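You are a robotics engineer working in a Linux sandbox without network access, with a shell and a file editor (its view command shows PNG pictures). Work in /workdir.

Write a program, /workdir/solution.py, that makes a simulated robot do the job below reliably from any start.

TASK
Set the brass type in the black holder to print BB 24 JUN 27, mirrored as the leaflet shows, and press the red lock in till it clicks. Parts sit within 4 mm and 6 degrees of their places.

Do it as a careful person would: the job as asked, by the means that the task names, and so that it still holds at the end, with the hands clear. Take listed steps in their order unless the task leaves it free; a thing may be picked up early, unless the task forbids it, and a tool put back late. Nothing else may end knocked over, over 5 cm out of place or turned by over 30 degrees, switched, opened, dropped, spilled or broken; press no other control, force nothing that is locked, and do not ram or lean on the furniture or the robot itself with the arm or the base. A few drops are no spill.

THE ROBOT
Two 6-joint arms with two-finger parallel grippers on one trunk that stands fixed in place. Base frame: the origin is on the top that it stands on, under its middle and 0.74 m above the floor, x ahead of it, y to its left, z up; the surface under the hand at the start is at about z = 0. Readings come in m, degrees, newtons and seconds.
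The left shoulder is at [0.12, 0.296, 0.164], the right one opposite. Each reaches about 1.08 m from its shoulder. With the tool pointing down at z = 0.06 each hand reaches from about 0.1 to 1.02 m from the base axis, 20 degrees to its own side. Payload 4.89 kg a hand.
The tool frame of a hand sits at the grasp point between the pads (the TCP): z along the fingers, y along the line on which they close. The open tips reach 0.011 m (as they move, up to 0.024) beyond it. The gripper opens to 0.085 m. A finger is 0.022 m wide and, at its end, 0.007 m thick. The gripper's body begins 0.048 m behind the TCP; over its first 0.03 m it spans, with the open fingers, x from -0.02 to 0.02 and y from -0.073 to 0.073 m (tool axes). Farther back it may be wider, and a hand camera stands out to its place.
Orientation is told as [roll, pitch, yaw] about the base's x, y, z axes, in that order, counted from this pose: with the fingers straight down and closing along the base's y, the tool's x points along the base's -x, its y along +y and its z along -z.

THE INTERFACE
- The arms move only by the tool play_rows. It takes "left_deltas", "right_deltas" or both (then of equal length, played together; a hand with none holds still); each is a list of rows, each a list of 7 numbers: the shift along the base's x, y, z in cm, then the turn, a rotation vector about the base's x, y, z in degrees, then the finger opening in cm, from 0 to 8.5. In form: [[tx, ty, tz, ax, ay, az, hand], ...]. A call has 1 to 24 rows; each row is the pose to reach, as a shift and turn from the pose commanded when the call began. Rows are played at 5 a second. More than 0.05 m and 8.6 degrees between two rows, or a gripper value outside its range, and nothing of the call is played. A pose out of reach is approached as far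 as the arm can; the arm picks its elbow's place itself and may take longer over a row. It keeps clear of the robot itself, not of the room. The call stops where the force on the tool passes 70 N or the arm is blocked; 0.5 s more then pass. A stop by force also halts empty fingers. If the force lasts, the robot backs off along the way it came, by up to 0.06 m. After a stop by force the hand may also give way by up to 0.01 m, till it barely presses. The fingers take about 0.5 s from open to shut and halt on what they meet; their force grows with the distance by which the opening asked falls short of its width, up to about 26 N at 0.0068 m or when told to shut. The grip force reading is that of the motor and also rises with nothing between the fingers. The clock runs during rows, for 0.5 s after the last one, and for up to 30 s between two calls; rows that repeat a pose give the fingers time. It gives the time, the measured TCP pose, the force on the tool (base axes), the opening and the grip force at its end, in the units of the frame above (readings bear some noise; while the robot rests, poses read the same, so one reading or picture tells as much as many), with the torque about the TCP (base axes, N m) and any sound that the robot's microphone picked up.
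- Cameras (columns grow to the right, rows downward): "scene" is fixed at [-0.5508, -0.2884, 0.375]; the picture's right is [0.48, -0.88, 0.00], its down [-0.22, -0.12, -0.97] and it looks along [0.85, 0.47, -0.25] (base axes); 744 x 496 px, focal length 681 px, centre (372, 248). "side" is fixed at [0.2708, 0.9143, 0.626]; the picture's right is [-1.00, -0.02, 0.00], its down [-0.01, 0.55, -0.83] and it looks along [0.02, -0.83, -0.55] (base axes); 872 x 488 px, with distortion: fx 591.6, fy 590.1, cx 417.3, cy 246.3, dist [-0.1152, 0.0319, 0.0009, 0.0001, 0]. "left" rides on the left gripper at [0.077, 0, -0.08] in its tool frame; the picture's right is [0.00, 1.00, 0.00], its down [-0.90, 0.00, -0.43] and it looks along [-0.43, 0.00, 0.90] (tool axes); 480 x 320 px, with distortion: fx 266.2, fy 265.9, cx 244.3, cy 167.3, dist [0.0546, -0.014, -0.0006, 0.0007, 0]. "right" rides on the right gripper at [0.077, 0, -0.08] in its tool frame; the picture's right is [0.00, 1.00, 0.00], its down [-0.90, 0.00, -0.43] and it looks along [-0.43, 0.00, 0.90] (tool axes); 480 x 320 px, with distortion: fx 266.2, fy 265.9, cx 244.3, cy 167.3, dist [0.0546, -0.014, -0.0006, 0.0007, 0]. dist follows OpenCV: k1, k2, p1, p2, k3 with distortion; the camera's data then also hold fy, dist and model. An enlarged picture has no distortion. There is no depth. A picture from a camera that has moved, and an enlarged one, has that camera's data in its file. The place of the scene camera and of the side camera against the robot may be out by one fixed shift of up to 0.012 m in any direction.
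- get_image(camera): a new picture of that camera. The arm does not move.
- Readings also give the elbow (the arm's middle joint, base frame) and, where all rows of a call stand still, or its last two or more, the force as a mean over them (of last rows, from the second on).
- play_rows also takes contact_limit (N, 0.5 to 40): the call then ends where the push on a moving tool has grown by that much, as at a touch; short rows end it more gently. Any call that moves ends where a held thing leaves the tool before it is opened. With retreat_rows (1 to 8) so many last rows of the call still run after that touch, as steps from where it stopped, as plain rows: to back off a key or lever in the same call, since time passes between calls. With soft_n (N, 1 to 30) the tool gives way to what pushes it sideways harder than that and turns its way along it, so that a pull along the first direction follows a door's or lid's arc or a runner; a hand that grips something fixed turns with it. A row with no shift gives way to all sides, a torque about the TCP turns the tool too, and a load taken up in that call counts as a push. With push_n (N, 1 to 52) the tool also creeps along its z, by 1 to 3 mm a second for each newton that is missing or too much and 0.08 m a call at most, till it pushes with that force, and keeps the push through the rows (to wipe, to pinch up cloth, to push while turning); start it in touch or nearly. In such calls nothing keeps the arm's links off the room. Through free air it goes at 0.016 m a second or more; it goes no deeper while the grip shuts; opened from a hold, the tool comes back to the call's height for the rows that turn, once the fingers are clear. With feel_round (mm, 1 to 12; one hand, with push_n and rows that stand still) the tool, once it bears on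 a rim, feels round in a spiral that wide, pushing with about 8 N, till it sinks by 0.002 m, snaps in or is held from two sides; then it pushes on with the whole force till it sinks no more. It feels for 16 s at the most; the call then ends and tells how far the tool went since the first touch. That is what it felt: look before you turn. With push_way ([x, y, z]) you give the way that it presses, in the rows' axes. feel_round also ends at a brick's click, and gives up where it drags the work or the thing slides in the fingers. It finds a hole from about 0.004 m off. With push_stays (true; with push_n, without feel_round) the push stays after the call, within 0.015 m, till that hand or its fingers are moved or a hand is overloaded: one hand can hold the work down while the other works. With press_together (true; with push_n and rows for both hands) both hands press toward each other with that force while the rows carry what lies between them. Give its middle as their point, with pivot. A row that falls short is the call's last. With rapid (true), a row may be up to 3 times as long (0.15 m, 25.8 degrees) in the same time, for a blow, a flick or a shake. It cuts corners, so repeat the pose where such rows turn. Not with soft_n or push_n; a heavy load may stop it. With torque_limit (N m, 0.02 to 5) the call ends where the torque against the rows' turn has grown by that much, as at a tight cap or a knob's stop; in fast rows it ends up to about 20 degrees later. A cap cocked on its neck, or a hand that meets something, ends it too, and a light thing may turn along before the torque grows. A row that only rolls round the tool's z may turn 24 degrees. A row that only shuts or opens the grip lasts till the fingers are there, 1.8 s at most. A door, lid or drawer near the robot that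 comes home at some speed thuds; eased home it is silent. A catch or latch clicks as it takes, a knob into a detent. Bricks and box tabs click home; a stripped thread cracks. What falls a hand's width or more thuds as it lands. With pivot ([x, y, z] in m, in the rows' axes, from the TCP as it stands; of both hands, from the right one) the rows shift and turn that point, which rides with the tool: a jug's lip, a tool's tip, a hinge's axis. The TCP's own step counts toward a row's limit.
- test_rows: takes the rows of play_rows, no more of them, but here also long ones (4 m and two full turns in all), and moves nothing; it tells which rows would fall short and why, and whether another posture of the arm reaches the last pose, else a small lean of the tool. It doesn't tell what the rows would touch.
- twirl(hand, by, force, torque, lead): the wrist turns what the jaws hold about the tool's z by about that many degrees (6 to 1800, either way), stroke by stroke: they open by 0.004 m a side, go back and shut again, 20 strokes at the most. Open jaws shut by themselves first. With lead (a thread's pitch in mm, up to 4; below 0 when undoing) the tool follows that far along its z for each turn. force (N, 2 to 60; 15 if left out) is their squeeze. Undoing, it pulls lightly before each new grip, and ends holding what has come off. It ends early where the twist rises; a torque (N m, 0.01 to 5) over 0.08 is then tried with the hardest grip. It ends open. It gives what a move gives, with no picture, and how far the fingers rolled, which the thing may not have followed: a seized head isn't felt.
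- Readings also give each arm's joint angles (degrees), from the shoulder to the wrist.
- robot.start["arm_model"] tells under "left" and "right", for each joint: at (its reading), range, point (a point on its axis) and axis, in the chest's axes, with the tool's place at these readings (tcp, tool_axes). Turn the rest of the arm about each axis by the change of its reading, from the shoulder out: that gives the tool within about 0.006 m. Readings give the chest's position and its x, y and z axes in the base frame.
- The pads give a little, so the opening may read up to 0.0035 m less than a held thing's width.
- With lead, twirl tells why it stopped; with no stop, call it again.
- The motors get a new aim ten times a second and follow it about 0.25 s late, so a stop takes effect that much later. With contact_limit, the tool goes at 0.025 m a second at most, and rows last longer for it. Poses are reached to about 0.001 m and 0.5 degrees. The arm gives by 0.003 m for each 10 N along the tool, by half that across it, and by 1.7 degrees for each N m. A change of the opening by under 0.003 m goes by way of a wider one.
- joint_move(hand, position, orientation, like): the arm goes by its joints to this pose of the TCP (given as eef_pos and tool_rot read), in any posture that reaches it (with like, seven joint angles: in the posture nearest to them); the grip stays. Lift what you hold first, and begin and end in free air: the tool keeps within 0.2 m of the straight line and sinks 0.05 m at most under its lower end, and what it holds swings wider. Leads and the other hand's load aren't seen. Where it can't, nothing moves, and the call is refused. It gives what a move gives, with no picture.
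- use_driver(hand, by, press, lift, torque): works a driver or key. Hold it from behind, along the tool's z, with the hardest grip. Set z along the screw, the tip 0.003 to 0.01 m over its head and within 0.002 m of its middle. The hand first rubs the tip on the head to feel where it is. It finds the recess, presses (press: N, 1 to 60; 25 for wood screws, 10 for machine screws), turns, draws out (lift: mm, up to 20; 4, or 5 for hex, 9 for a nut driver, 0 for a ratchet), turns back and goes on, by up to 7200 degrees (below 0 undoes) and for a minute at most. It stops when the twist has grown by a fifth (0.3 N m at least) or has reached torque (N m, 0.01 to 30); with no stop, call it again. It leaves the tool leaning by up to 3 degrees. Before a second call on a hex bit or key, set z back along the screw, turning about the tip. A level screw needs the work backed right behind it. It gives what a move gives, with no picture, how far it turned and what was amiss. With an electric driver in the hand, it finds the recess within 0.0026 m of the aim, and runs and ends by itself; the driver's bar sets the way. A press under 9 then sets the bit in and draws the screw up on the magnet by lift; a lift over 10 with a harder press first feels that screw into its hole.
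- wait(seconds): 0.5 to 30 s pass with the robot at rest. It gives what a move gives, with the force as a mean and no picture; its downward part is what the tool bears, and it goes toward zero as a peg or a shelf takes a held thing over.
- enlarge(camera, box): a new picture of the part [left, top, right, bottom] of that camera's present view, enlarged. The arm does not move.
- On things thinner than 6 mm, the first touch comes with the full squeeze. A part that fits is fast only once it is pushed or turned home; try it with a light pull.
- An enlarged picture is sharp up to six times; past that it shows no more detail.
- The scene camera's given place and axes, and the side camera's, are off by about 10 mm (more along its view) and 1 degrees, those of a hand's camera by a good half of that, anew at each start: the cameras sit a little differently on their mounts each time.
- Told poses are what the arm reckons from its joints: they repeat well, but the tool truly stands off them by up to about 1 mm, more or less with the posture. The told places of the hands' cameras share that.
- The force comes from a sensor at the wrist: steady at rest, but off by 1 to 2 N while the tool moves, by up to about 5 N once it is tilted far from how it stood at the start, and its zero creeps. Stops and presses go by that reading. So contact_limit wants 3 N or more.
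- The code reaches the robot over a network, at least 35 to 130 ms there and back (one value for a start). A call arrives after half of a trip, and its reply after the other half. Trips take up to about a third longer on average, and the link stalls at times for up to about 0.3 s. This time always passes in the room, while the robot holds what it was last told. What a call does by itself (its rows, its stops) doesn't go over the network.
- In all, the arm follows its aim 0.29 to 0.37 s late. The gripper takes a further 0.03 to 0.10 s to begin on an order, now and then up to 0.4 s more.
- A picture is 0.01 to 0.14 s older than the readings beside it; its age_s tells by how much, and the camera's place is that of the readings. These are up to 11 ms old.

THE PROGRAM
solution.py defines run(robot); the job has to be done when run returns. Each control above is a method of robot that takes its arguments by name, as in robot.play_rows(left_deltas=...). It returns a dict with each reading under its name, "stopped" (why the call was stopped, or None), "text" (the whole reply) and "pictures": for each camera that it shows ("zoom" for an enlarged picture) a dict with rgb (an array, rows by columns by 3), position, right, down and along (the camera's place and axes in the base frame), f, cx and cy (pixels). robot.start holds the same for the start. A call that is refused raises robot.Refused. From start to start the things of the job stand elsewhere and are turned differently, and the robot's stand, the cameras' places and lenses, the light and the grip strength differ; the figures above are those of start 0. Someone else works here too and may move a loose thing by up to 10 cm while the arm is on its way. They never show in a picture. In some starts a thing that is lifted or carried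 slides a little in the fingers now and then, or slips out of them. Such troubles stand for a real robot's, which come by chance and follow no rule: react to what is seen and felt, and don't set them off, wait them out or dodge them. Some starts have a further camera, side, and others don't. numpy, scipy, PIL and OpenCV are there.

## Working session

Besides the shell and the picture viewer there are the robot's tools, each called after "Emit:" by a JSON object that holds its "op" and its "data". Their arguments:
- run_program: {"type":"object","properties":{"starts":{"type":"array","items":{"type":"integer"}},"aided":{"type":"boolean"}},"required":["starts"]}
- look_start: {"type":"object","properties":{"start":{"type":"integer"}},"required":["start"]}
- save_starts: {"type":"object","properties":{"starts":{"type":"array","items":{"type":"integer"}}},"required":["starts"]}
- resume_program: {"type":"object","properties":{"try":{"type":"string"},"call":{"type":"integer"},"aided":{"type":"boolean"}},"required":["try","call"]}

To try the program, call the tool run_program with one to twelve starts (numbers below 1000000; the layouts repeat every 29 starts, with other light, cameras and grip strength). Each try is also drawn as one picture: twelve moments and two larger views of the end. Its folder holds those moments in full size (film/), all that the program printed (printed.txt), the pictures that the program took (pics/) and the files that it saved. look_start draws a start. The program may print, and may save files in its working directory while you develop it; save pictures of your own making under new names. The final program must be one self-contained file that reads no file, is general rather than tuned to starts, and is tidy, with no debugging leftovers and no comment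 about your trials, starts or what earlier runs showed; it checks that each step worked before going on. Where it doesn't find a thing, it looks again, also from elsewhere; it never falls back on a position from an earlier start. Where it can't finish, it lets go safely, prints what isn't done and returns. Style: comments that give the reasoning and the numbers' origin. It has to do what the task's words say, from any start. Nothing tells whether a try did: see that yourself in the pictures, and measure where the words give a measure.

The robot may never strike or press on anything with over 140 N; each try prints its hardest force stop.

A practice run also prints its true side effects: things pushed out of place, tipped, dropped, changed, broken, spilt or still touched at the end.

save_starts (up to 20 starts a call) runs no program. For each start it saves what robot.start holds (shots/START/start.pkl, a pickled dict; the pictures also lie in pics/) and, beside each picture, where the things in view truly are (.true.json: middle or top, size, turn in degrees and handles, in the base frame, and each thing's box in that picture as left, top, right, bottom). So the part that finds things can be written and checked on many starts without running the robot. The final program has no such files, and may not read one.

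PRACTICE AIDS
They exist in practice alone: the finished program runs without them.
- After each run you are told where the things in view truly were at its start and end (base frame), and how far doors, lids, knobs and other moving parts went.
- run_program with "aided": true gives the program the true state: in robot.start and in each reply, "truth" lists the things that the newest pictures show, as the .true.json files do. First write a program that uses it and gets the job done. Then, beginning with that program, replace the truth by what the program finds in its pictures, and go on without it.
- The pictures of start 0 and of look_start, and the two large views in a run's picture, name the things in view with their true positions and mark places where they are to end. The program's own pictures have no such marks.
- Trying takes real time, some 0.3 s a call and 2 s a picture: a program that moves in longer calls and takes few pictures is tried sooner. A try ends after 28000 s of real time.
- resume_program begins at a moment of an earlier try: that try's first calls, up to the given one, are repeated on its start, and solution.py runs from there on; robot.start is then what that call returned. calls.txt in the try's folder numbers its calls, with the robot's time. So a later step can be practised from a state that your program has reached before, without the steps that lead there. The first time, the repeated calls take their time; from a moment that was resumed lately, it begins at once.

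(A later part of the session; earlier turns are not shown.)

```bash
        while patches := blobs(wide, unread & (1 - widened(wide, bench.hidden(wide, bench.parts), 3 * MM))):
            points, blob = patches[0]
            unread &= 1 - blob
            x, y, _ = points.mean(axis=0)
            if not (-0.1 < x < 0.75 and abs(y) < 0.6) or np.ptp(points, axis=0).max() > 0.2:
                continue   # on another table, or far too large for a few parts
            view = arm.look(np.vstack([points + corner for corner in corners([0.06, 0.06, 0])]))
            for part in find_parts(view, bench.hidden(view, bench.placed.values()), bench.floor):
                bench.note(part)
                print("  found", part.kind, fmt(part.pose))  # DEV

    def locate(self, kind):
        """A loose part of this kind. Where none is known, it is looked for, first nearby."""
        def known():
            parts = [part for part in self.bench.loose if part.kind == kind]
            return min(parts, key=lambda part: apart(part.pose, self.bench.holder), default=None)

        def searches():
            arm = self.arm
            for height in (0.2, HIGH):
                way = self.way_to(raised(arm.aim, height - arm.aim[2, 3]))
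                if way is not None:
                    self.follow(way)
                    yield self.scan()
            for outlooks, arm in product((OUTLOOKS[:3], OUTLOOKS[3:]), self.arms_from(self.arm)):
                self.use(arm)
                arm.set_grip(WIDE)
                for outlook in outlooks:
                    yield self.scan_from(*outlook)

        if known() is None and not any(known() for _ in searches()):
            raise Lost(f"{kind} was not found")
        return known()

    def arms_from(self, first):
        return sorted(self.arms, key=lambda arm: arm is not first)

    def see(self, part, spread=STANDING, reach=8 * MM):
        """A part's pose, from a new picture of where it should be; or None."""
        view = self.arm.look(apply(part.pose, corners(SIZE[part.kind] + 2 * reach)))
        return refind(view, part.kind, part.pose, spread, view.fingers(), reach)

    # ----- Taking a part -----

    def plan_grip(self, part):
        """Choose an arm, a grip and a way to above the part."""
        y, bench = part.pose[1, 3], self.bench
        nearer = self.arm if abs(y) < 0.1 else next(arm for arm in self.arms if arm.side * y > 0)
        for arm in self.arms_from(nearer):
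            options = []
            for grip, lean in grips(part):
                tool = part.pose @ grip.tool
                room = bench.room(arm, [above(tool), tool], grip.opening, part)
                turn = abs(arm.coordinates(tool)[3] - arm.heading(tool))
                # Standing it up counts most, then saving a second grip, then room and ease.
                cost = (-10 * face_down(grip.tool)[2, 2] - 5 * grip.plain + lean + 0.1 * turn
                        + 0.3 * (grip.width != SIZE[part.kind][1]) - 100 * min(room, 6 * MM))
                if room > MM:
                    options.append((cost, grip, tool))
            self.use(arm)
            for _, grip, tool in sorted(options, key=lambda option: option[0]):
                if arm.grip != grip.opening:
                    arm.grip = grip.opening
                way = self.way_to(above(tool), then=[tool])
                if way is not None:
                    return grip, way
        raise Lost(f"{part.kind} is out of reach")

    def confirm(self, part):
        """Look at a loose part again, and forget it if it is gone. Someone may move it."""
        pose = self.see(part)
        if pose is None:
            self.bench.loose.remove(part)
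            raise Trouble(f"{part.kind} is no longer where it was seen")
        # Its height is the least sure, so it goes along the line of sight to a known level.
        foot = apply(pose, corners(SIZE[part.kind]))[:, 2].min()
        sink = min((z - foot for z in (0, TRAY_FLOOR, FLOOR)), key=abs)
        sight = pose[:3, 3] - apply(self.arm.pose, self.arm.camera.mount[:3, 3])
        part.pose = pose_of(sight * sink / sight[2]) @ pose if abs(sink) < 2.5 * MM else pose

    def pick(self, part):
        """Take the part and lift it. Says whether the grip is fit for the pocket."""
        grip, way = self.plan_grip(part)
        arm = self.arm
        print("pick", part.kind, arm.name, "plain" if grip.plain else fmt(grip.tool @ DOWN), len(way))  # DEV
        self.follow(way)
        self.confirm(part)
        tool = part.pose @ grip.tool
        arm.move(above(tool))
        arm.feel(tool, 4 * MM)
        self.confirm(part)
        tool = part.pose @ grip.tool
        miss = np.linalg.norm((tool - arm.pose)[:3, 3])
        if miss > 6 * MM or np.linalg.norm(turn_of(inverse(tool) @ arm.pose)) > 8 * DEG:
            raise Trouble(f"the fingers did not come down beside {part.kind}")
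        if miss > MM:
            arm.feel(tool, MM)
        arm.set_grip(0.0)
        if abs(arm.opening - grip.width) > 3.5 * MM:   # by that much the pads may give
            raise Trouble(f"the fingers closed on {arm.opening / MM:.0f} mm, not on {part.kind}")
        # The pads square the part and centre it between them.
        shift = (inverse(arm.pose) @ part.pose @ grip.tool)[:3, 3] * [1, 0, 1]
        self.bench.loose.remove(part)
        self.load = Part(part.kind, pose_of(shift) @ inverse(grip.tool))
        self.follow([above(arm.aim)])
        return grip.plain

    def release(self):
        """Open just clear of the part and rise. Gives the part as it should now stand."""
        arm = self.arm
        part = Part(self.load.kind, arm.pose @ self.load.pose)
        arm.set_grip(round(arm.opening + 8 * MM, 3))
        self.load = None
        arm.move(raised(arm.aim, 0.02), above(arm.aim), shift=0.02)
        return part

    def set_aside(self):
        """Stand the held part on the bare table, so that it can be taken from above."""
        arm, bench, load = self.arm, self.bench, self.load
        face = face_down(inverse(load.pose))
        height = np.abs(face[2, :3]) @ SIZE[load.kind] / 2
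        for spot in bench.free_spots(arm.aim)[:60]:
            options = [level(*spot[:2], height, yaw) @ face for yaw in np.arange(0, 360, 30) * DEG]
            options.sort(key=lambda pose: abs(arm.coordinates(pose @ inverse(load.pose))[3]
                                              - arm.coordinates(arm.aim)[3]))
            for pose in options:
                tool = pose @ inverse(load.pose)
                again = [pose @ grip.tool for grip, _ in grips(Part(load.kind, pose)) if grip.plain]
                if bench.room(arm, [above(tool), tool], round(arm.opening + 8 * MM, 3)) < 2 * MM:
                    continue
                if again and max(bench.room(arm, [above(t), t], 0.037) for t in again) < 2.4 * MM:
                    continue
                way = self.way_to(above(tool), then=[tool])
                if way is not None:
                    print("aside", fmt(pose), len(way))  # DEV
                    self.follow(way)
                    arm.feel(raised(tool, 8 * MM), 4 * MM)
                    arm.feel(raised(tool, -3 * MM), MM)
                    self.check_hold()
                    print("  stands", fmt(inverse(pose) @ arm.pose @ load.pose), arm.force)  # DEV
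                    self.release()
                    bench.note(Part(load.kind, pose))
                    return
        raise Lost(f"there is no free place to put {load.kind} down")

    # ----- Setting a part -----

    def seat(self, index, holder):
        return holder @ pose_of((PLACES[index], 0, FLOOR + SIZE[ROW[index]][2] / 2))

    def measure(self):
        """Look at the held part and at the holder from one pose; gives the holder's pose.

        The arm's and the camera's own errors are then the same in both, and drop out.
        """
        arm, bench, load = self.arm, self.bench, self.load
        held = Part(load.kind, arm.pose @ load.pose)
        # Between the pads it can only slide, and turn about the line on which they close.
        pose = self.see(held, [5 * MM, MM, 5 * MM, 0.5 * DEG, 8 * DEG, 0.5 * DEG], 10 * MM)
        if pose is None:
            raise Trouble(f"{load.kind} is not seen in the fingers as it was taken")
        held.pose, load.pose = pose, inverse(arm.pose) @ pose
        view = arm.look(apply(bench.holder, outline(PLATE, PLATE_TOP)))
        holder, agreement = fit(view, bench.holder, holder_edges, [MM, MM, 0.3 * MM, 1e-3, 1e-3, 3e-3],
                                [2 * MM, 1.2 * MM, 0.8 * MM], bench.hidden(view, bench.parts + [held]))
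        print("  holder", round(agreement, 2), fmt(inverse(bench.holder) @ holder), "held", fmt(load.pose @ DOWN))  # DEV
        return holder if agreement > 0.5 else bench.holder

    def insert(self, index):
        """Lower the held part into its place in the row and let go of it."""
        arm, bench, load = self.arm, self.bench, self.load
        # A slug goes in 2 mm clear of the one before and is slid up to it on the floor. The
        # lock goes in at the middle of the gap that is left.
        lead = -0.4 * MM if load.kind == LOCK else 2 * MM
        for across in np.array([0, 0.6, -0.6, 1.1, -1.1]) * MM:
            self.go(above(self.seat(index, bench.holder) @ inverse(load.pose)))
            seat = self.seat(index, self.measure())
            home = seat @ inverse(load.pose)
            entry = seat @ pose_of((lead, across, 0)) @ inverse(load.pose)
            if bench.room(arm, [above(entry), entry], round(arm.opening, 3), bench.placed.get(index - 1)) < 0:
                raise Trouble(f"{load.kind} has slid too far in the fingers")
            arm.move(above(entry))
            if arm.feel(raised(entry, RIM - FLOOR + 3 * MM), 4 * MM):
                print("  over", fmt(inverse(raised(seat, 0.013)) @ arm.pose @ load.pose))  # DEV
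                arm.feel(raised(entry, -2 * MM), 1.2 * MM)
            self.check_hold()
            height = (arm.pose - entry)[2, 3]
            print("  down", fmt(inverse(seat) @ arm.pose @ load.pose), arm.force, bool(arm.reading["stopped"]))  # DEV
            if height < 4 * MM or "snap" in arm.reading["text"]:   # on the rim it would be 10 mm
                break
        else:
            raise Trouble(f"{load.kind} does not go into the pocket")
        if load.kind == LOCK:
            self.press_lock()
        else:
            arm.feel(raised(home, (arm.aim - home)[2, 3]), 0.8 * MM, force=6)
            print("  slid", fmt(inverse(seat) @ arm.pose @ load.pose), arm.force, bool(arm.reading["stopped"]))  # DEV
        part = self.release()
        part.pose = self.see(Part(part.kind, seat))
        if part.pose is None:
            raise Trouble(f"{part.kind} is not seen in its place")
        bench.note(part)

    def press_lock(self):
        """Press harder step by step till the catch is heard."""
        arm = self.arm
        for force in (None, 10, 20, 30):
            if force:
                arm.feel(raised(arm.aim, -0.4 * MM * force), MM, force)   # the arm gives 0.3 mm a newton
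            if "snap" in arm.reading["text"]:
                self.clicked = True
                return
        raise Trouble("the lock did not click")

    def sits(self, part, index):
        """Whether a part is in its place, to well within the 4 mm and 6 degrees allowed."""
        off = inverse(self.seat(index, self.bench.holder)) @ part.pose
        if part.kind == LOCK and off[0, 0] < 0:
            off = off @ level(0, 0, 0, np.pi)   # it is the same both ways round
        return np.linalg.norm(off[:3, 3]) < 3 * MM and np.linalg.norm(turn_of(off)) < 4.5 * DEG

    def recover(self):
        """Come clear with an empty hand; what it still holds is put down on the table."""
        arm = self.arm
        if self.load and arm.opening < 10 * MM:
            self.load = None
        if not self.load:
            arm.set_grip(round(max(arm.opening + 8 * MM, 0.037), 3) if arm.grip == 0 else arm.grip)
        self.follow([above(arm.aim)])
        if self.load:
            self.set_aside()

    def set_part(self, index):
        kind, bench = ROW[index], self.bench
        for _ in range(10):
            try:
                if self.load:
                    self.recover()
                part = self.locate(kind)
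                if self.sits(part, index) and (kind != LOCK or self.clicked):
                    bench.loose.remove(part)
                    bench.placed[index] = part
                    print(f"{kind} is set.")
                    print("  at", fmt(inverse(self.seat(index, bench.holder)) @ part.pose), REC.t)  # DEV
                    return
                if self.pick(part):
                    self.insert(index)
                else:
                    self.set_aside()
            except Trouble as trouble:
                print(f"Trying again: {trouble}.")
                self.recover()
        raise Lost(f"{kind} could not be set")

    def do(self):
        self.prepare()
        for index in range(len(ROW)):
            self.set_part(index)
        self.park(self.arm)


def above(tool):
    return raised(tool, max(0, CARRY - tool[2, 3]))


class Lost(Exception):
    """The job cannot go on."""


def run(robot):
    Job(robot).do()
E
sed -i 's/^PLATE_TOP, FLOOR, RIM, MARK_TOP = .*/&\nTRAY_FLOOR = 5 * MM/' src/1_head.py
cat > mk.sh <<'E'
#!/bin/sh
# build solution.py: "dev" keeps the debugging lines and the recorder
cd /workdir
if [ "$1" = dev ]; then cat src/*.py dev/rec.py > solution.py
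else cat src/*.py | grep -v '# DEV$' | python3 -c "import sys,re;print(re.sub(r'\n{4,}','\n\n\n',sys.stdin.read()),end='')" > solution.py; fi
python3 -c "import solution" && rm -rf __pycache__
E
chmod +x mk.sh; ./mk.sh dev
cat > dev/d2.py <<'E'
exec(open('/workdir/dev/env.py').read())
n=0
for r in sorted(glob.glob('/workdir/runs/013_*')):
    V=views(r);TH=[t for t in alltruth(V) if nm(t) in SIZE]
    b=Bench();t=[t for t in alltruth(V) if t['name']=='leaflet'][0];b.leaflet=level(*t['centre'][:2],0,t['yaw']*DEG)@pose_of((0,-.1015,0))
    for v in V:
        if v.wide:
            hid=widened(v,b.hidden(v,[]),3*MM);B=blobs(v,np.bitwise_or(*tints(v))&(1-hid))
            for t in TH:
                if v.shows(corners([.04,.04,.03])+t['centre']) and not any(m[tuple(v.project(t['centre']).round().astype(int)[::-1])] for p,m in B): print(r[-7:],v.call,'wide miss',nm(t))
            for p,m in B:
                if min(np.linalg.norm(p.mean(0)-t['centre']) for t in TH)>.045: print(r[-7:],v.call,'wide false',p.mean(0).round(2),np.ptp(p,axis=0).round(3))
            continue
        t=min(TH,key=lambda t:np.linalg.norm(v.project(t['centre'])-[240,160]));t0=time.time()
        F=find_parts(v,b.hidden(v,[]),lambda p:.0025);n+=1
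        if not any(f.kind==nm(t) and np.linalg.norm(f.pose[:2,3]-t['centre'][:2])<.015 for f in F):print(r[-7:],v.call,'miss',nm(t))
        for f in F:
            t=min(TH,key=lambda t:np.linalg.norm(f.pose[:3,3]-t['centre']));e=wrap(yaw_of(f.pose)-t['yaw']*DEG)/DEG
            if f.kind==LOCK:e=(e+90)%180-90
            if nm(t)!=f.kind or abs(e)>3:print(r[-7:],v.call,'wrong',nm(t),f.kind,round(e,1),((f.pose[:3,3]-t['centre'])*1000).round())
print(n)
E
time python3 dev/d2.py
```

```text
_start1 6 wide false [ 0.26 -0.12  0.02] [0.01  0.019 0.   ]
_start1 6 wide false [ 0.3  -0.12  0.02] [0.009 0.019 0.   ]
_start1 9 wide false [ 0.27 -0.12  0.02] [0.009 0.02  0.   ]
_start1 9 wide false [ 0.3  -0.12  0.02] [0.008 0.021 0.   ]
_start1 12 wide false [ 0.26 -0.12  0.02] [0.007 0.018 0.   ]
_start1 12 wide false [ 0.3  -0.12  0.02] [0.008 0.019 0.   ]
_start1 27 wide miss 3
_start1 27 wide miss 5
_start1 27 wide false [ 0.25 -0.12  0.02] [0.008 0.021 0.   ]
_start1 27 wide false [ 0.29 -0.12  0.02] [0.009 0.019 0.   ]
_start1 30 wide miss 3
_start1 30 wide false [ 0.29 -0.11  0.02] [0.008 0.02  0.   ]
_start1 38 wide false [ 0.29 -0.12  0.02] [0.012 0.022 0.   ]
_start1 38 wide false [ 0.25 -0.12  0.02] [0.011 0.02  0.   ]
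start13 6 wide miss 3
start13 6 wide false [ 0.31 -0.07  0.02] [0.009 0.019 0.   ]
start13 9 wide miss 3
start13 9 wide false [ 0.31 -0.07  0.02] [0.009 0.02  0.   ]
start13 12 wide false [ 0.3  -0.06  0.02] [0.009 0.02  0.   ]
start13 20 wide false [ 0.31 -0.06  0.02] [0.008 0.02  0.   ]
start13 26 wide false [ 0.3  -0.07  0.02] [0.011 0.021 0.   ]
start13 29 wide miss 3
start13 29 wide false [ 0.3  -0.07  0.02] [0.01  0.021 0.   ]
start13 32 wide false [ 0.3  -0.08  0.02] [0.009 0.014 0.   ]
start13 39 wide miss 5
start13 39 wide false [ 0.31 -0.08  0.02] [0.009 0.02  0.   ]
start17 6 wide false [0.3  0.03 0.02] [0.009 0.02  0.   ]
start17 6 wide false [0.34 0.03 0.02] [0.01  0.019 0.   ]
start17 9 wide false [0.3  0.03 0.02] [0.009 0.019 0.   ]
start17 9 wide false [0.34 0.03 0.02] [0.007 0.02  0.   ]
start17 12 wide false [0.3  0.03 0.02] [0.008 0.021 0.   ]
start17 12 wide false [0.34 0.03 0.02] [0.008 0.022 0.   ]
start17 18 wide false [0.3  0.04 0.02] [0.009 0.02  0.   ]
start17 23 wide false [0.31 0.02 0.02] [0.011 0.022 0.   ]
start17 23 wide false [0.34 0.03 0.02] [0.01  0.021 0.   ]
start17 26 wide false [0.31 0.02 0.02] [0.01  0.021 0.   ]
start17 26 wide false [0.35 0.02 0.02] [0.009 0.021 0.   ]
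start17 29 wide false [0.31 0.02 0.02] [0.009 0.021 0.   ]
start17 29 wide false [0.34 0.02 0.02] [0.008 0.021 0.   ]
start17 37 wide false [0.34 0.02 0.02] [0.009 0.02  0.   ]
start17 37 wide false [0.3  0.02 0.02] [0.008 0.018 0.   ]
start24 6 wide false [ 0.31 -0.07  0.02] [0.011 0.021 0.   ]
start24 6 wide false [ 0.34 -0.07  0.02] [0.01 0.02 0.  ]
start24 9 wide false [ 0.31 -0.07  0.02] [0.009 0.02  0.   ]
start24 9 wide false [ 0.35 -0.07  0.02] [0.009 0.021 0.   ]
start24 12 wide false [ 0.3  -0.07  0.02] [0.009 0.02  0.   ]
start24 12 wide false [ 0.34 -0.07  0.02] [0.008 0.021 0.   ]
start24 18 wide false [ 0.34 -0.07  0.02] [0.009 0.02  0.   ]
start24 18 wide false [ 0.3  -0.07  0.02] [0.009 0.018 0.   ]
start24 24 wide false [ 0.32 -0.07  0.02] [0.011 0.019 0.   ]
start24 24 wide false [ 0.35 -0.07  0.02] [0.01 0.02 0.  ]
start24 27 wide false [ 0.32 -0.07  0.02] [0.009 0.02  0.   ]
start24 27 wide false [ 0.35 -0.07  0.02] [0.009 0.02  0.   ]
start24 30 wide false [ 0.32 -0.07  0.02] [0.009 0.022 0.   ]
start24 30 wide false [ 0.36 -0.07  0.02] [0.01  0.022 0.   ]
start24 36 wide false [ 0.32 -0.07  0.02] [0.009 0.02  0.   ]
start28 6 wide false [ 0.25 -0.12  0.02] [0.008 0.019 0.   ]
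start28 6 wide false [ 0.21 -0.12  0.02] [0.008 0.02  0.   ]
start28 29 wide miss 5
start28 29 wide false [ 0.2  -0.12  0.02] [0.008 0.02  0.   ]
start28 29 wide false [ 0.24 -0.12  0.02] [0.008 0.019 0.   ]
start28 41 wide false [ 0.24 -0.13  0.02] [0.013 0.02  0.   ]
start28 41 wide false [ 0.2  -0.13  0.02] [0.011 0.022 0.   ]
_start6 6 wide false [ 0.31 -0.18  0.02] [0.011 0.021 0.   ]
_start6 6 wide false [ 0.35 -0.18  0.02] [0.009 0.021 0.   ]
_start6 9 wide false [ 0.31 -0.18  0.02] [0.011 0.021 0.   ]
_start6 9 wide false [ 0.35 -0.18  0.02] [0.011 0.021 0.   ]
_start6 12 wide false [ 0.31 -0.17  0.02] [0.008 0.019 0.   ]
_start6 12 wide false [ 0.35 -0.17  0.02] [0.008 0.021 0.   ]
_start6 25 wide false [ 0.31 -0.17  0.02] [0.013 0.021 0.   ]
_start6 25 wide false [ 0.35 -0.17  0.02] [0.01 0.02 0.  ]
_start6 28 wide false [ 0.32 -0.17  0.02] [0.012 0.021 0.   ]
_start6 28 wide false [ 0.35 -0.17  0.02] [0.011 0.02  0.   ]
_start6 38 wide false [ 0.31 -0.17  0.02] [0.011 0.021 0.   ]
_start6 38 wide false [ 0.35 -0.17  0.02] [0.01  0.021 0.   ]
84
real	0m23.559s
user	0m23.416s
sys	0m0.154s
```

```bash
cd /workdir && wc -l src/* && cat mk.sh && cat src/1_head.py src/2_view.py
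```

```text
  168 src/1_head.py
  279 src/2_view.py
  233 src/3_find.py
  149 src/4_arm.py
  141 src/5_bench.py
  405 src/6_job.py
 1375 total
#!/bin/sh
# build solution.py: "dev" keeps the debugging lines and the recorder
cd /workdir
if [ "$1" = dev ]; then cat src/*.py dev/rec.py > solution.py
else cat src/*.py | grep -v '# DEV$' | python3 -c "import sys,re;print(re.sub(r'\n{4,}','\n\n\n',sys.stdin.read()),end='')" > solution.py; fi
python3 -c "import solution" && rm -rf __pycache__
"""Set the date coder's brass type to print BB 24 JUN 27 and press the red lock home.

The hand cameras do all the seeing. Each is first calibrated on the holder, which is
screwed to the table. Every part is then read by its raised glyph, gripped across its
28 mm, measured again in the fingers together with the pocket, and lowered in by touch.
Lengths are in metres and angles in radians unless a comment says otherwise; a pose is
a 4 x 4 matrix in the base frame.
"""
from dataclasses import dataclass
from functools import lru_cache, partial
from itertools import pairwise, product

import cv2
import numpy as np
from scipy import ndimage
from scipy.optimize import least_squares, minimize
from scipy.spatial.transform import Rotation

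MM = 0.001
DEG = np.pi / 180

# ---------------------------------------------------------------------------------------
# The things of the job. Their sizes were measured in enlarged hand-camera pictures.
# ---------------------------------------------------------------------------------------

# Part frame: origin in the middle, x along the line of print, y to the top of the
# letters, z out of the printing face.
LOCK = "lock"
WIDTH = {"2": 16, "3": 16, "4": 16, "5": 16, "7": 16, "BB": 30,
         "JAN": 44, "JUN": 44, "JUL": 44, LOCK: 20}
SIZE = {kind: np.array([width, 28, 34 if kind == LOCK else 26]) * MM
        for kind, width in WIDTH.items()}
SLUGS = [kind for kind in WIDTH if kind != LOCK]

# Steps 2 to 8 of the leaflet: from the holder's plain end to its red marks.
ROW = ["7", "2", "JUN", "4", "2", "BB", LOCK]

# Holder frame: origin on the table under the pocket's middle, x towards the red marks,
# y away from the label. A part stands right when its frame is parallel to this one.
POCKET = np.array([81.3, 14.75]) * MM    # half length, half width
BLOCK = np.array([92.7, 22.2]) * MM     # half sizes of the black block
PLATE = np.array([[-114, -49], [114, 39]]) * MM
LABEL = np.array([[-75, -45], [75, -30.9]]) * MM
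MARKS = [np.array([[62.5, y - 2.42], [78.8, y + 2.42]]) * MM for y in (-18.6, 18.6)]
SCREWS = np.array(list(product((-104, 104), (-39, 29), [10.15]))) * MM
PLATE_TOP, FLOOR, RIM, MARK_TOP = 8 * MM, 16 * MM, 26 * MM, 27 * MM
TRAY_FLOOR = 5 * MM

# The leaflet leans back at 60 degrees on a flat foot. Its frame: origin in the middle of
# the line where the sheet's plane meets the table, x along the print, y to the back.
LEAFLET_SLOPE = 60 * DEG
LEAFLET = np.array([420, 198, 265]) * MM

STROKE, RELIEF = 2.4 * MM, 1.9 * MM      # width and height of a glyph's strokes
BEVEL = 0.2 * MM                        # rounded corners make a body look this much smaller


def arc(x, y, rx, ry, start, end):
    """Points on an elliptic arc, from start to end degrees."""
    angles = np.linspace(start, end, 9) * DEG
    return list(zip(x + rx * np.cos(angles), y + ry * np.sin(angles)))


# The middle lines of the strokes, mirrored as they stand on the slugs. The spare
# slugs are listed too, so that each is read as what it is and not as its nearest likeness.
LETTER_PITCH, FONT_UNIT = 13.7, 0.98 * MM
FONT = {
    "2": [arc(0, 5.3, 4.3, 4.35, 6, 200) + [(4.3, -9.65), (-4.3, -9.65)]],
    "3": [arc(0.1, 5.1, 3.85, 4.55, 20, 270), arc(0.1, -4.55, 4.35, 5.1, 90, 340)],
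    "4": [[(-2.65, -9.65), (-2.65, 9.65), (4.25, -4.3), (-4.9, -4.3)]],
    "5": [[(-3.65, 9.65), (3.25, 9.65), (3.65, 0.9)] + arc(0.1, -3.6, 4.35, 6.0, 87, 336)],
    "7": [[(4.3, 9.65), (-4.3, 9.65), (1.75, -9.65)]],
    "A": [[(-4.35, -9.65), (0, 9.65), (4.35, -9.65)], [(-3, -3.9), (3, -3.9)]],
    "B": [[(4.4, 0.55)] + arc(0.6, 5.1, 4.2, 4.55, 270, 90) + [(4.4, 9.65), (4.4, -9.65)]
          + arc(0.5, -4.55, 4.7, 5.1, 270, 90)],
    "J": [[(-3.75, 9.65)] + arc(0.35, -4.9, 4.1, 4.75, 180, 355)],
    "L": [[(4.3, 9.65), (4.3, -9.65), (-4.35, -9.65)]],
    "N": [[(-4.35, 9.65), (-4.35, -9.65), (4.35, 9.65), (4.35, -9.65)]],
    "U": [[(-4.35, 9.65)] + arc(0, -4.9, 4.35, 4.75, 180, 360) + [(4.35, 9.65)]],
}


# ---------------------------------------------------------------------------------------
# Poses
# ---------------------------------------------------------------------------------------

def pose_of(position=(0, 0, 0), turn=(0, 0, 0)):
    """The pose with this position and rotation vector."""
    pose = np.eye(4)
    pose[:3, :3] = Rotation.from_rotvec(turn).as_matrix()
    pose[:3, 3] = position
    return pose


def level(x, y, z, yaw):
    return pose_of((x, y, z), (0, 0, yaw))


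def nudged(pose, step):
    """The pose shifted by step[:3] and turned by step[3:], both in its own axes."""
    return pose @ pose_of(step[:3], step[3:6])


def raised(pose, height):
    return pose_of((0, 0, height)) @ pose


def apply(pose, points):
    return np.asarray(points) @ pose[:3, :3].T + pose[:3, 3]


def inverse(pose):
    return np.linalg.inv(pose)


def turn_of(pose):
    return Rotation.from_matrix(pose[:3, :3]).as_rotvec()


def yaw_of(pose):
    return np.arctan2(pose[1, 0], pose[0, 0])


def wrap(angle):
    return (angle + np.pi) % (2 * np.pi) - np.pi


def apart(a, b):
    """The level distance between two poses."""
    return np.linalg.norm(a[:2, 3] - b[:2, 3])


def corners(size):
    return np.array(list(product((-0.5, 0.5), repeat=3))) * size


def outline(box, z):
    """The corners of a level rectangle, anticlockwise."""
    (x0, y0), (x1, y1) = box
    return np.array([(x0, y0, z), (x1, y0, z), (x1, y1, z), (x0, y1, z)])


def box_distance(points, pose, size):
    """How far the points are from a box; below zero inside it."""
    beyond = np.abs(apply(inverse(pose), points)) - np.asarray(size) / 2
    return (np.linalg.norm(np.maximum(beyond, 0), axis=-1)
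            + np.minimum(beyond.max(axis=-1), 0))


def tip_reach(opening):
    """How far the fingertips stand beyond the TCP, found by touching the table with them."""
    return np.interp(opening, [0.028, 0.038, 0.050, 0.085], [0.0237, 0.0227, 0.0207, 0.011])


def finger_sections(opening, padding=0.0):
    """For each finger, the corners of its cross sections from tip to palm, in tool axes."""
    inner, tip = opening / 2 / MM, tip_reach(opening) / MM
    # Half width, inner y, outer y and z in mm, as the side camera shows the gripper.
    sections = [(11, inner, inner + 8, tip + padding / MM), (12, inner, inner + 14, tip - 14),
                (13.5, inner, inner + 19, tip - 32), (19.5, inner - 3, inner + 40, tip - 44),
                (20, 5, 73, -48), (20, 5, 73, -78)]
    pad = padding / MM
    return np.array([[[(x * (half + pad), side * y, z) for x in (-1, 1) for y in (near, far + pad)]
                      for half, near, far, z in sections] for side in (-1, 1)]) * MM


def fmt(pose):  # DEV
    return (pose[:3, 3] * 1000).round(2).tolist(), (turn_of(pose) / DEG).round(2).tolist()  # DEV


# ---------------------------------------------------------------------------------------
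# Pictures and edge fitting
# ---------------------------------------------------------------------------------------

def camera_pose(picture):
    axes = np.stack([picture["right"], picture["down"], picture["along"]], axis=1)
    return pose_of(picture["position"], Rotation.from_matrix(axes).as_rotvec())


def paint(image, pixels, value=1):
    """Fill the convex hull of these pixel positions, to a sixteenth of a pixel."""
    fine = np.clip(np.asarray(pixels) * 16, -1e6, 1e6).round().astype(np.int32)
    cv2.fillConvexPoly(image, cv2.convexHull(fine), value, shift=4)
    return image


class Camera:
    """A hand camera: its told mount on the tool, and what calibration adds to that."""

    def __init__(self, picture, tool):
        self.mount = inverse(tool) @ camera_pose(picture)
        self.f, self.centre = picture["f"], np.array([picture["cx"], picture["cy"]])
        self.size = np.array(picture["rgb"].shape[1::-1])
        self.error = np.zeros(6)
        self.balance = np.ones(3)

    def learn_colour_cast(self, rgb):
        """The brighter half of a wide view is nearly all bare table, which is grey."""
        light = rgb.mean(axis=2)
        table = np.median(rgb[(light >= np.median(light)) & (light < 245)], axis=0)
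        if np.isfinite(table).all():
            self.balance = table.mean() / np.maximum(table, 1)


class View:
    """An enlarged, and so undistorted, picture from a hand camera."""

    def __init__(self, picture, camera, opening):
        self.rgb = picture["rgb"]
        self.f = picture["f"]
        self.centre = np.array([picture["cx"], picture["cy"]]) - 0.5
        self.camera, self.opening = camera, opening
        self.told = camera_pose(picture)
        self.tool = self.told @ inverse(camera.mount)

    @property
    def eye(self):
        return nudged(self.told, self.camera.error)

    @property
    def colour(self):
        return (self.rgb * self.camera.balance).astype(np.float32)

    def project(self, points, eye=None):
        seen = apply(inverse(self.eye if eye is None else eye), points)
        return seen[..., :2] / np.maximum(seen[..., 2:], 0.01) * self.f + self.centre

    def ground(self, pixels, z):
        """Where the rays through these pixels meet the level z."""
        eye, flat = self.eye, (np.asarray(pixels, float) - self.centre) / self.f
        rays = flat @ eye[:3, :2].T + eye[:3, 2]
        return eye[:3, 3] + rays * (z - eye[2, 3]) / np.minimum(rays[..., 2:], -0.05)

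    @property
    def light(self):
        """Brightness without blue, in which brass stands out best from its black strokes."""
        return self.colour[..., :2].mean(axis=2)

    def pixel_size(self, points):
        return np.linalg.norm(points - self.eye[:3, 3], axis=-1) / self.f

    def blank(self):
        return np.zeros(self.rgb.shape[:2], np.uint8)

    def silhouette(self, pose, size):
        return paint(self.blank(), self.project(apply(pose, corners(size))))

    def fingers(self):
        """The pixels that the camera's own fingers and their links may cover."""
        mask = self.blank()
        for finger in finger_sections(self.opening, 1.5 * MM):
            for pair in pairwise(finger):
                paint(mask, self.project(apply(self.tool, np.vstack(pair))))
        return mask

    def shows(self, points):
        """Whether all these points lie in the picture and clear of the fingers."""
        cols, rows = self.project(points).round().astype(int).T
        inside = (cols >= 0) & (rows >= 0) & (cols < self.rgb.shape[1]) & (rows < self.rgb.shape[0])
        return bool(inside.all() and not self.fingers()[rows, cols].any())

    def flatten(self, image, pose, half, step):
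        """The image as it lies on a pose's x-y plane: x runs with the columns, y with the rows."""
        cols, rows = np.round(np.asarray(half) / step).astype(int)
        to_plane = [[step, 0, -cols * step], [0, step, -rows * step], [0, 0, 0], [0, 0, 1]]
        lens = [[self.f, 0, self.centre[0]], [0, self.f, self.centre[1]], [0, 0, 1]]
        warp = lens @ (inverse(self.eye) @ pose)[:3] @ to_plane
        return cv2.warpPerspective(image, warp, (2 * cols + 1, 2 * rows + 1),
                                   flags=cv2.INTER_LINEAR | cv2.WARP_INVERSE_MAP)


def grid(half, step):
    """The x and y of each pixel of a flattened image."""
    counts = np.round(np.asarray(half) / step).astype(int)
    return np.stack(np.meshgrid(*[np.arange(-n, n + 1) * step for n in counts]), axis=-1)


# How a model edge shows: as a mix of red, green and blue that grows outwards across it.
# With ANY, it shows as a change of colour in whatever direction.
DARK, RED, ANY = (0.5, 0.5, 0.0), (-1.0, 0.5, 0.5), (0.0, 0.0, 0.0)


def edge(start, end, inner, mix, spacing):
    """Samples along a straight edge, as rows of point, direction, inner point and mix."""
    length = np.linalg.norm(end - start)
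    shares = np.linspace(0.12, 0.88, max(3, int(length / spacing)))
    return np.array([[*(start + share * (end - start)), *(end - start) / length, *inner, *mix]
                     for share in shares])


def box_edges(size, eye, contour_mix, crease_mix, spacing, rise=0.0):
    """The edges of a box that show from eye; its middle lies at the height rise."""
    middle, half, found = np.array([0, 0, rise]), np.asarray(size) / 2, []
    for axis, a, b in product(range(3), (-1, 1), (-1, 1)):
        i, j = (axis + 1) % 3, (axis + 2) % 3
        facing = int(a * (eye - middle)[i] > half[i]) + int(b * (eye - middle)[j] > half[j])
        mix = (None, contour_mix, crease_mix)[facing]
        if mix is not None:
            ends = np.tile(middle, (2, 1)).astype(float)
            ends[:, [i, j]] += a * half[i], b * half[j]
            ends[:, axis] += -half[axis], half[axis]
            found.append(edge(*ends, middle, mix, spacing))
    return np.vstack(found)


def holder_edges(eye):
    """The block against the plate, the red marks, the label and the screws' sockets."""
    found = [box_edges([*2 * BLOCK, RIM - PLATE_TOP], eye, DARK, None, 4 * MM,
                       (RIM + PLATE_TOP) / 2)]
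    for box, z, mix, spacing in [(MARKS[0], MARK_TOP, RED, MM), (MARKS[1], MARK_TOP, RED, MM),
                                 (LABEL, PLATE_TOP, ANY, 4 * MM)]:
        ring = outline(box, z)
        found += [edge(ring[i - 1], ring[i], ring.mean(axis=0), mix, spacing) for i in range(4)]
    for screw, angle in product(SCREWS, np.arange(12) * 30 * DEG):
        out = np.array([np.cos(angle), np.sin(angle), 0])
        found.append([*(screw + 1.7 * MM * out), -out[1], out[0], 0, *screw, *DARK])
    return np.vstack(found)


@lru_cache(None)
def draw_glyphs(kind, step, margin=0.0):
    """A slug's face, less a margin: 1 on the strokes, 0 on brass."""
    points = grid(SIZE[kind][:2] / 2 - margin, step)
    nearest = np.full(points.shape[:2], np.inf)
    for index, letter in enumerate(kind):
        shift = ((len(kind) - 1) / 2 - index) * LETTER_PITCH
        for stroke in FONT[letter]:
            line = (np.array(stroke) + [shift, 0]) * FONT_UNIT
            for a, b in zip(line, line[1:]):
                share = np.clip((points - a) @ (b - a) / ((b - a) @ (b - a)), 0, 1)
                gap = np.linalg.norm(points - a - share[..., None] * (b - a), axis=-1)
                nearest = np.minimum(nearest, gap)
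    return np.clip((STROKE / 2 - nearest) / step + 0.5, 0, 1).astype(np.float32)


@lru_cache(None)
def glyph_contour(kind):
    """Points about 1 mm apart round the strokes, and the outward normals there."""
    step = 0.1 * MM
    face = ndimage.gaussian_filter(draw_glyphs(kind, step), 1.5)
    rings = cv2.findContours((face > 0.5).astype(np.uint8), cv2.RETR_LIST,
                             cv2.CHAIN_APPROX_NONE)[0]
    pixels = np.vstack([ring[::9, 0] for ring in rings])
    at = tuple(pixels.T[::-1])
    slope = np.stack([g[at] for g in np.gradient(face)[::-1]], axis=1)
    steepness = np.linalg.norm(slope, axis=1, keepdims=True)
    normals = -slope / steepness
    exact = pixels + normals * (face[at][:, None] - 0.5) / steepness
    return (exact - (np.array(face.shape[::-1]) - 1) / 2) * step, normals


def glyph_edges(kind, eye):
    """A stroke's flank is black too, so on the eye's side the edge lies at its foot."""
    points, normals = glyph_contour(kind)
    if eye[2] < SIZE[kind][2] / 2:
        return np.empty((0, 12))
    facing = np.sum((eye[:2] - points) * normals, axis=1) > 0
    z, flat = SIZE[kind][2] / 2 - RELIEF * facing, np.zeros(len(points))
    return np.column_stack([points, z, -normals[:, 1], normals[:, 0], flat,
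                            points - normals * MM, z, np.tile(DARK, (len(points), 1))])


def part_edges(kind, eye):
    if kind == LOCK:
        return box_edges(SIZE[kind] - 2 * BEVEL, eye, RED, ANY, MM)
    size = SIZE[kind] - [2 * BEVEL, 2 * BEVEL, RELIEF]
    return np.vstack([box_edges(size, eye, ANY, ANY, 1.5 * MM, -RELIEF / 2), glyph_edges(kind, eye)])


class Matches:
    """Where a model's edges really lie in a view, sought within reach of a guessed pose."""

    def __init__(self, view, pose, model, reach, hidden):
        edges = model(apply(inverse(pose), view.eye[:3, 3]))
        at, ahead, inner = (view.project(apply(pose, points)) for points in
                            (edges[:, :3], edges[:, :3] + MM * edges[:, 3:6], edges[:, 6:9]))
        along = (ahead - at) / np.linalg.norm(ahead - at, axis=1, keepdims=True)
        across = along[:, ::-1] * [1, -1]
        across *= np.where(np.sum((at - inner) * across, axis=1) < 0, -1, 1)[:, None]
        scale = view.pixel_size(apply(pose, edges[:, :3]))
        span = max(2.0, reach / np.median(scale)) if len(edges) else 2.0

        # Colour profiles across each edge, in half pixels, each the mean of three lines.
        steps = np.arange(-int(2 * span) - 6, int(2 * span) + 7) / 2
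        lines = (at[:, None] + steps[:, None] * across[:, None]).astype(np.float32)
        colour = view.colour
        profiles = np.mean([cv2.remap(colour, lines + (shift * along[:, None]).astype(np.float32),
                                      None, cv2.INTER_LINEAR) for shift in (-1, 0, 1)], axis=0)
        slopes = 2 * ndimage.gaussian_filter1d(profiles, 2.0, axis=1, order=1)
        mix = edges[:, None, 9:]
        strength = np.where(mix.any(axis=2), np.sum(slopes * mix, axis=2),
                            np.linalg.norm(slopes, axis=2) / np.sqrt(3))

        # The strongest step wins, with a lean to the nearer one.
        peaks = (strength >= np.roll(strength, 1, 1)) & (strength >= np.roll(strength, -1, 1))
        favour = np.where(np.abs(steps) <= span, 1 - 0.5 * (steps / span) ** 2, 0)
        best = np.clip(np.argmax(strength * peaks * favour, axis=1), 1, len(steps) - 2)
        before, top, after = (strength[np.arange(len(best)), best + i] for i in (-1, 0, 1))
        between = 0.25 * (before - after) / np.minimum(before - 2 * top + after, -1e-6)
        offset = steps[best] + np.clip(between, -0.25, 0.25)

        shown = cv2.remap(1 - hidden, lines[:, [len(steps) // 2]], None, cv2.INTER_NEAREST) > 0
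        inside = np.all((lines[:, [0, -1]] > 1) & (lines[:, [0, -1]] < view.camera.size - 2),
                        axis=(1, 2))
        visible = inside & shown[:, 0]
        good = visible & (top > 1.5) & (np.abs(steps[best]) <= span)   # 1.5: above the grain
        self.view, self.sought = view, int(visible.sum())
        self.points, self.across, self.scale = edges[good, :3], across[good], scale[good]
        self.found = (at + offset[:, None] * across)[good]

    def misfit(self, pose, eye=None):
        """For each edge sample, how far the model at this pose lies from it."""
        miss = self.view.project(apply(pose, self.points), eye) - self.found
        return np.sum(miss * self.across, axis=1) * self.scale

    def agreement(self, pose):
        """The share of the edges in sight that fit to within 0.3 mm or one pixel."""
        fits = np.abs(self.misfit(pose)) < np.maximum(0.3 * MM, self.scale)
        return fits.sum() / max(self.sought, 20)


def solve(misfit, spread, tolerance, start=None):
    """The step that fits best, where each of its numbers is expected within its spread.

    Edges that miss by much more than the tolerance count less and less (Cauchy weights),
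    since shadows, glints and other things also make edges.
    """
    spread = np.asarray(spread, float)
    units = np.zeros(len(spread)) if start is None else start / spread
    for _ in range(6):
        miss = misfit(units * spread)
        slopes = np.stack([(misfit((units + 0.01 * axis) * spread) - miss) / 0.01
                           for axis in np.eye(len(spread))], axis=1)
        weights = 1 / (tolerance ** 2 + miss ** 2) / 4   # neighbouring samples err alike
        units -= np.linalg.solve(slopes.T @ (slopes * weights[:, None]) + np.eye(len(spread)),
                                 slopes.T @ (miss * weights) + units)
    return units * spread


def fit(view, guess, model, spread, reaches, hidden):
    """Refine a pose on its edges. Gives the pose and the share of edges that agree."""
    step = np.zeros(6)
    for reach in reaches:
        matches = Matches(view, nudged(guess, step), model, reach, hidden)
        step = solve(lambda s: matches.misfit(nudged(guess, s)), spread, reach / 5, step)
    pose = nudged(guess, step)
    return pose, matches.agreement(pose)
```

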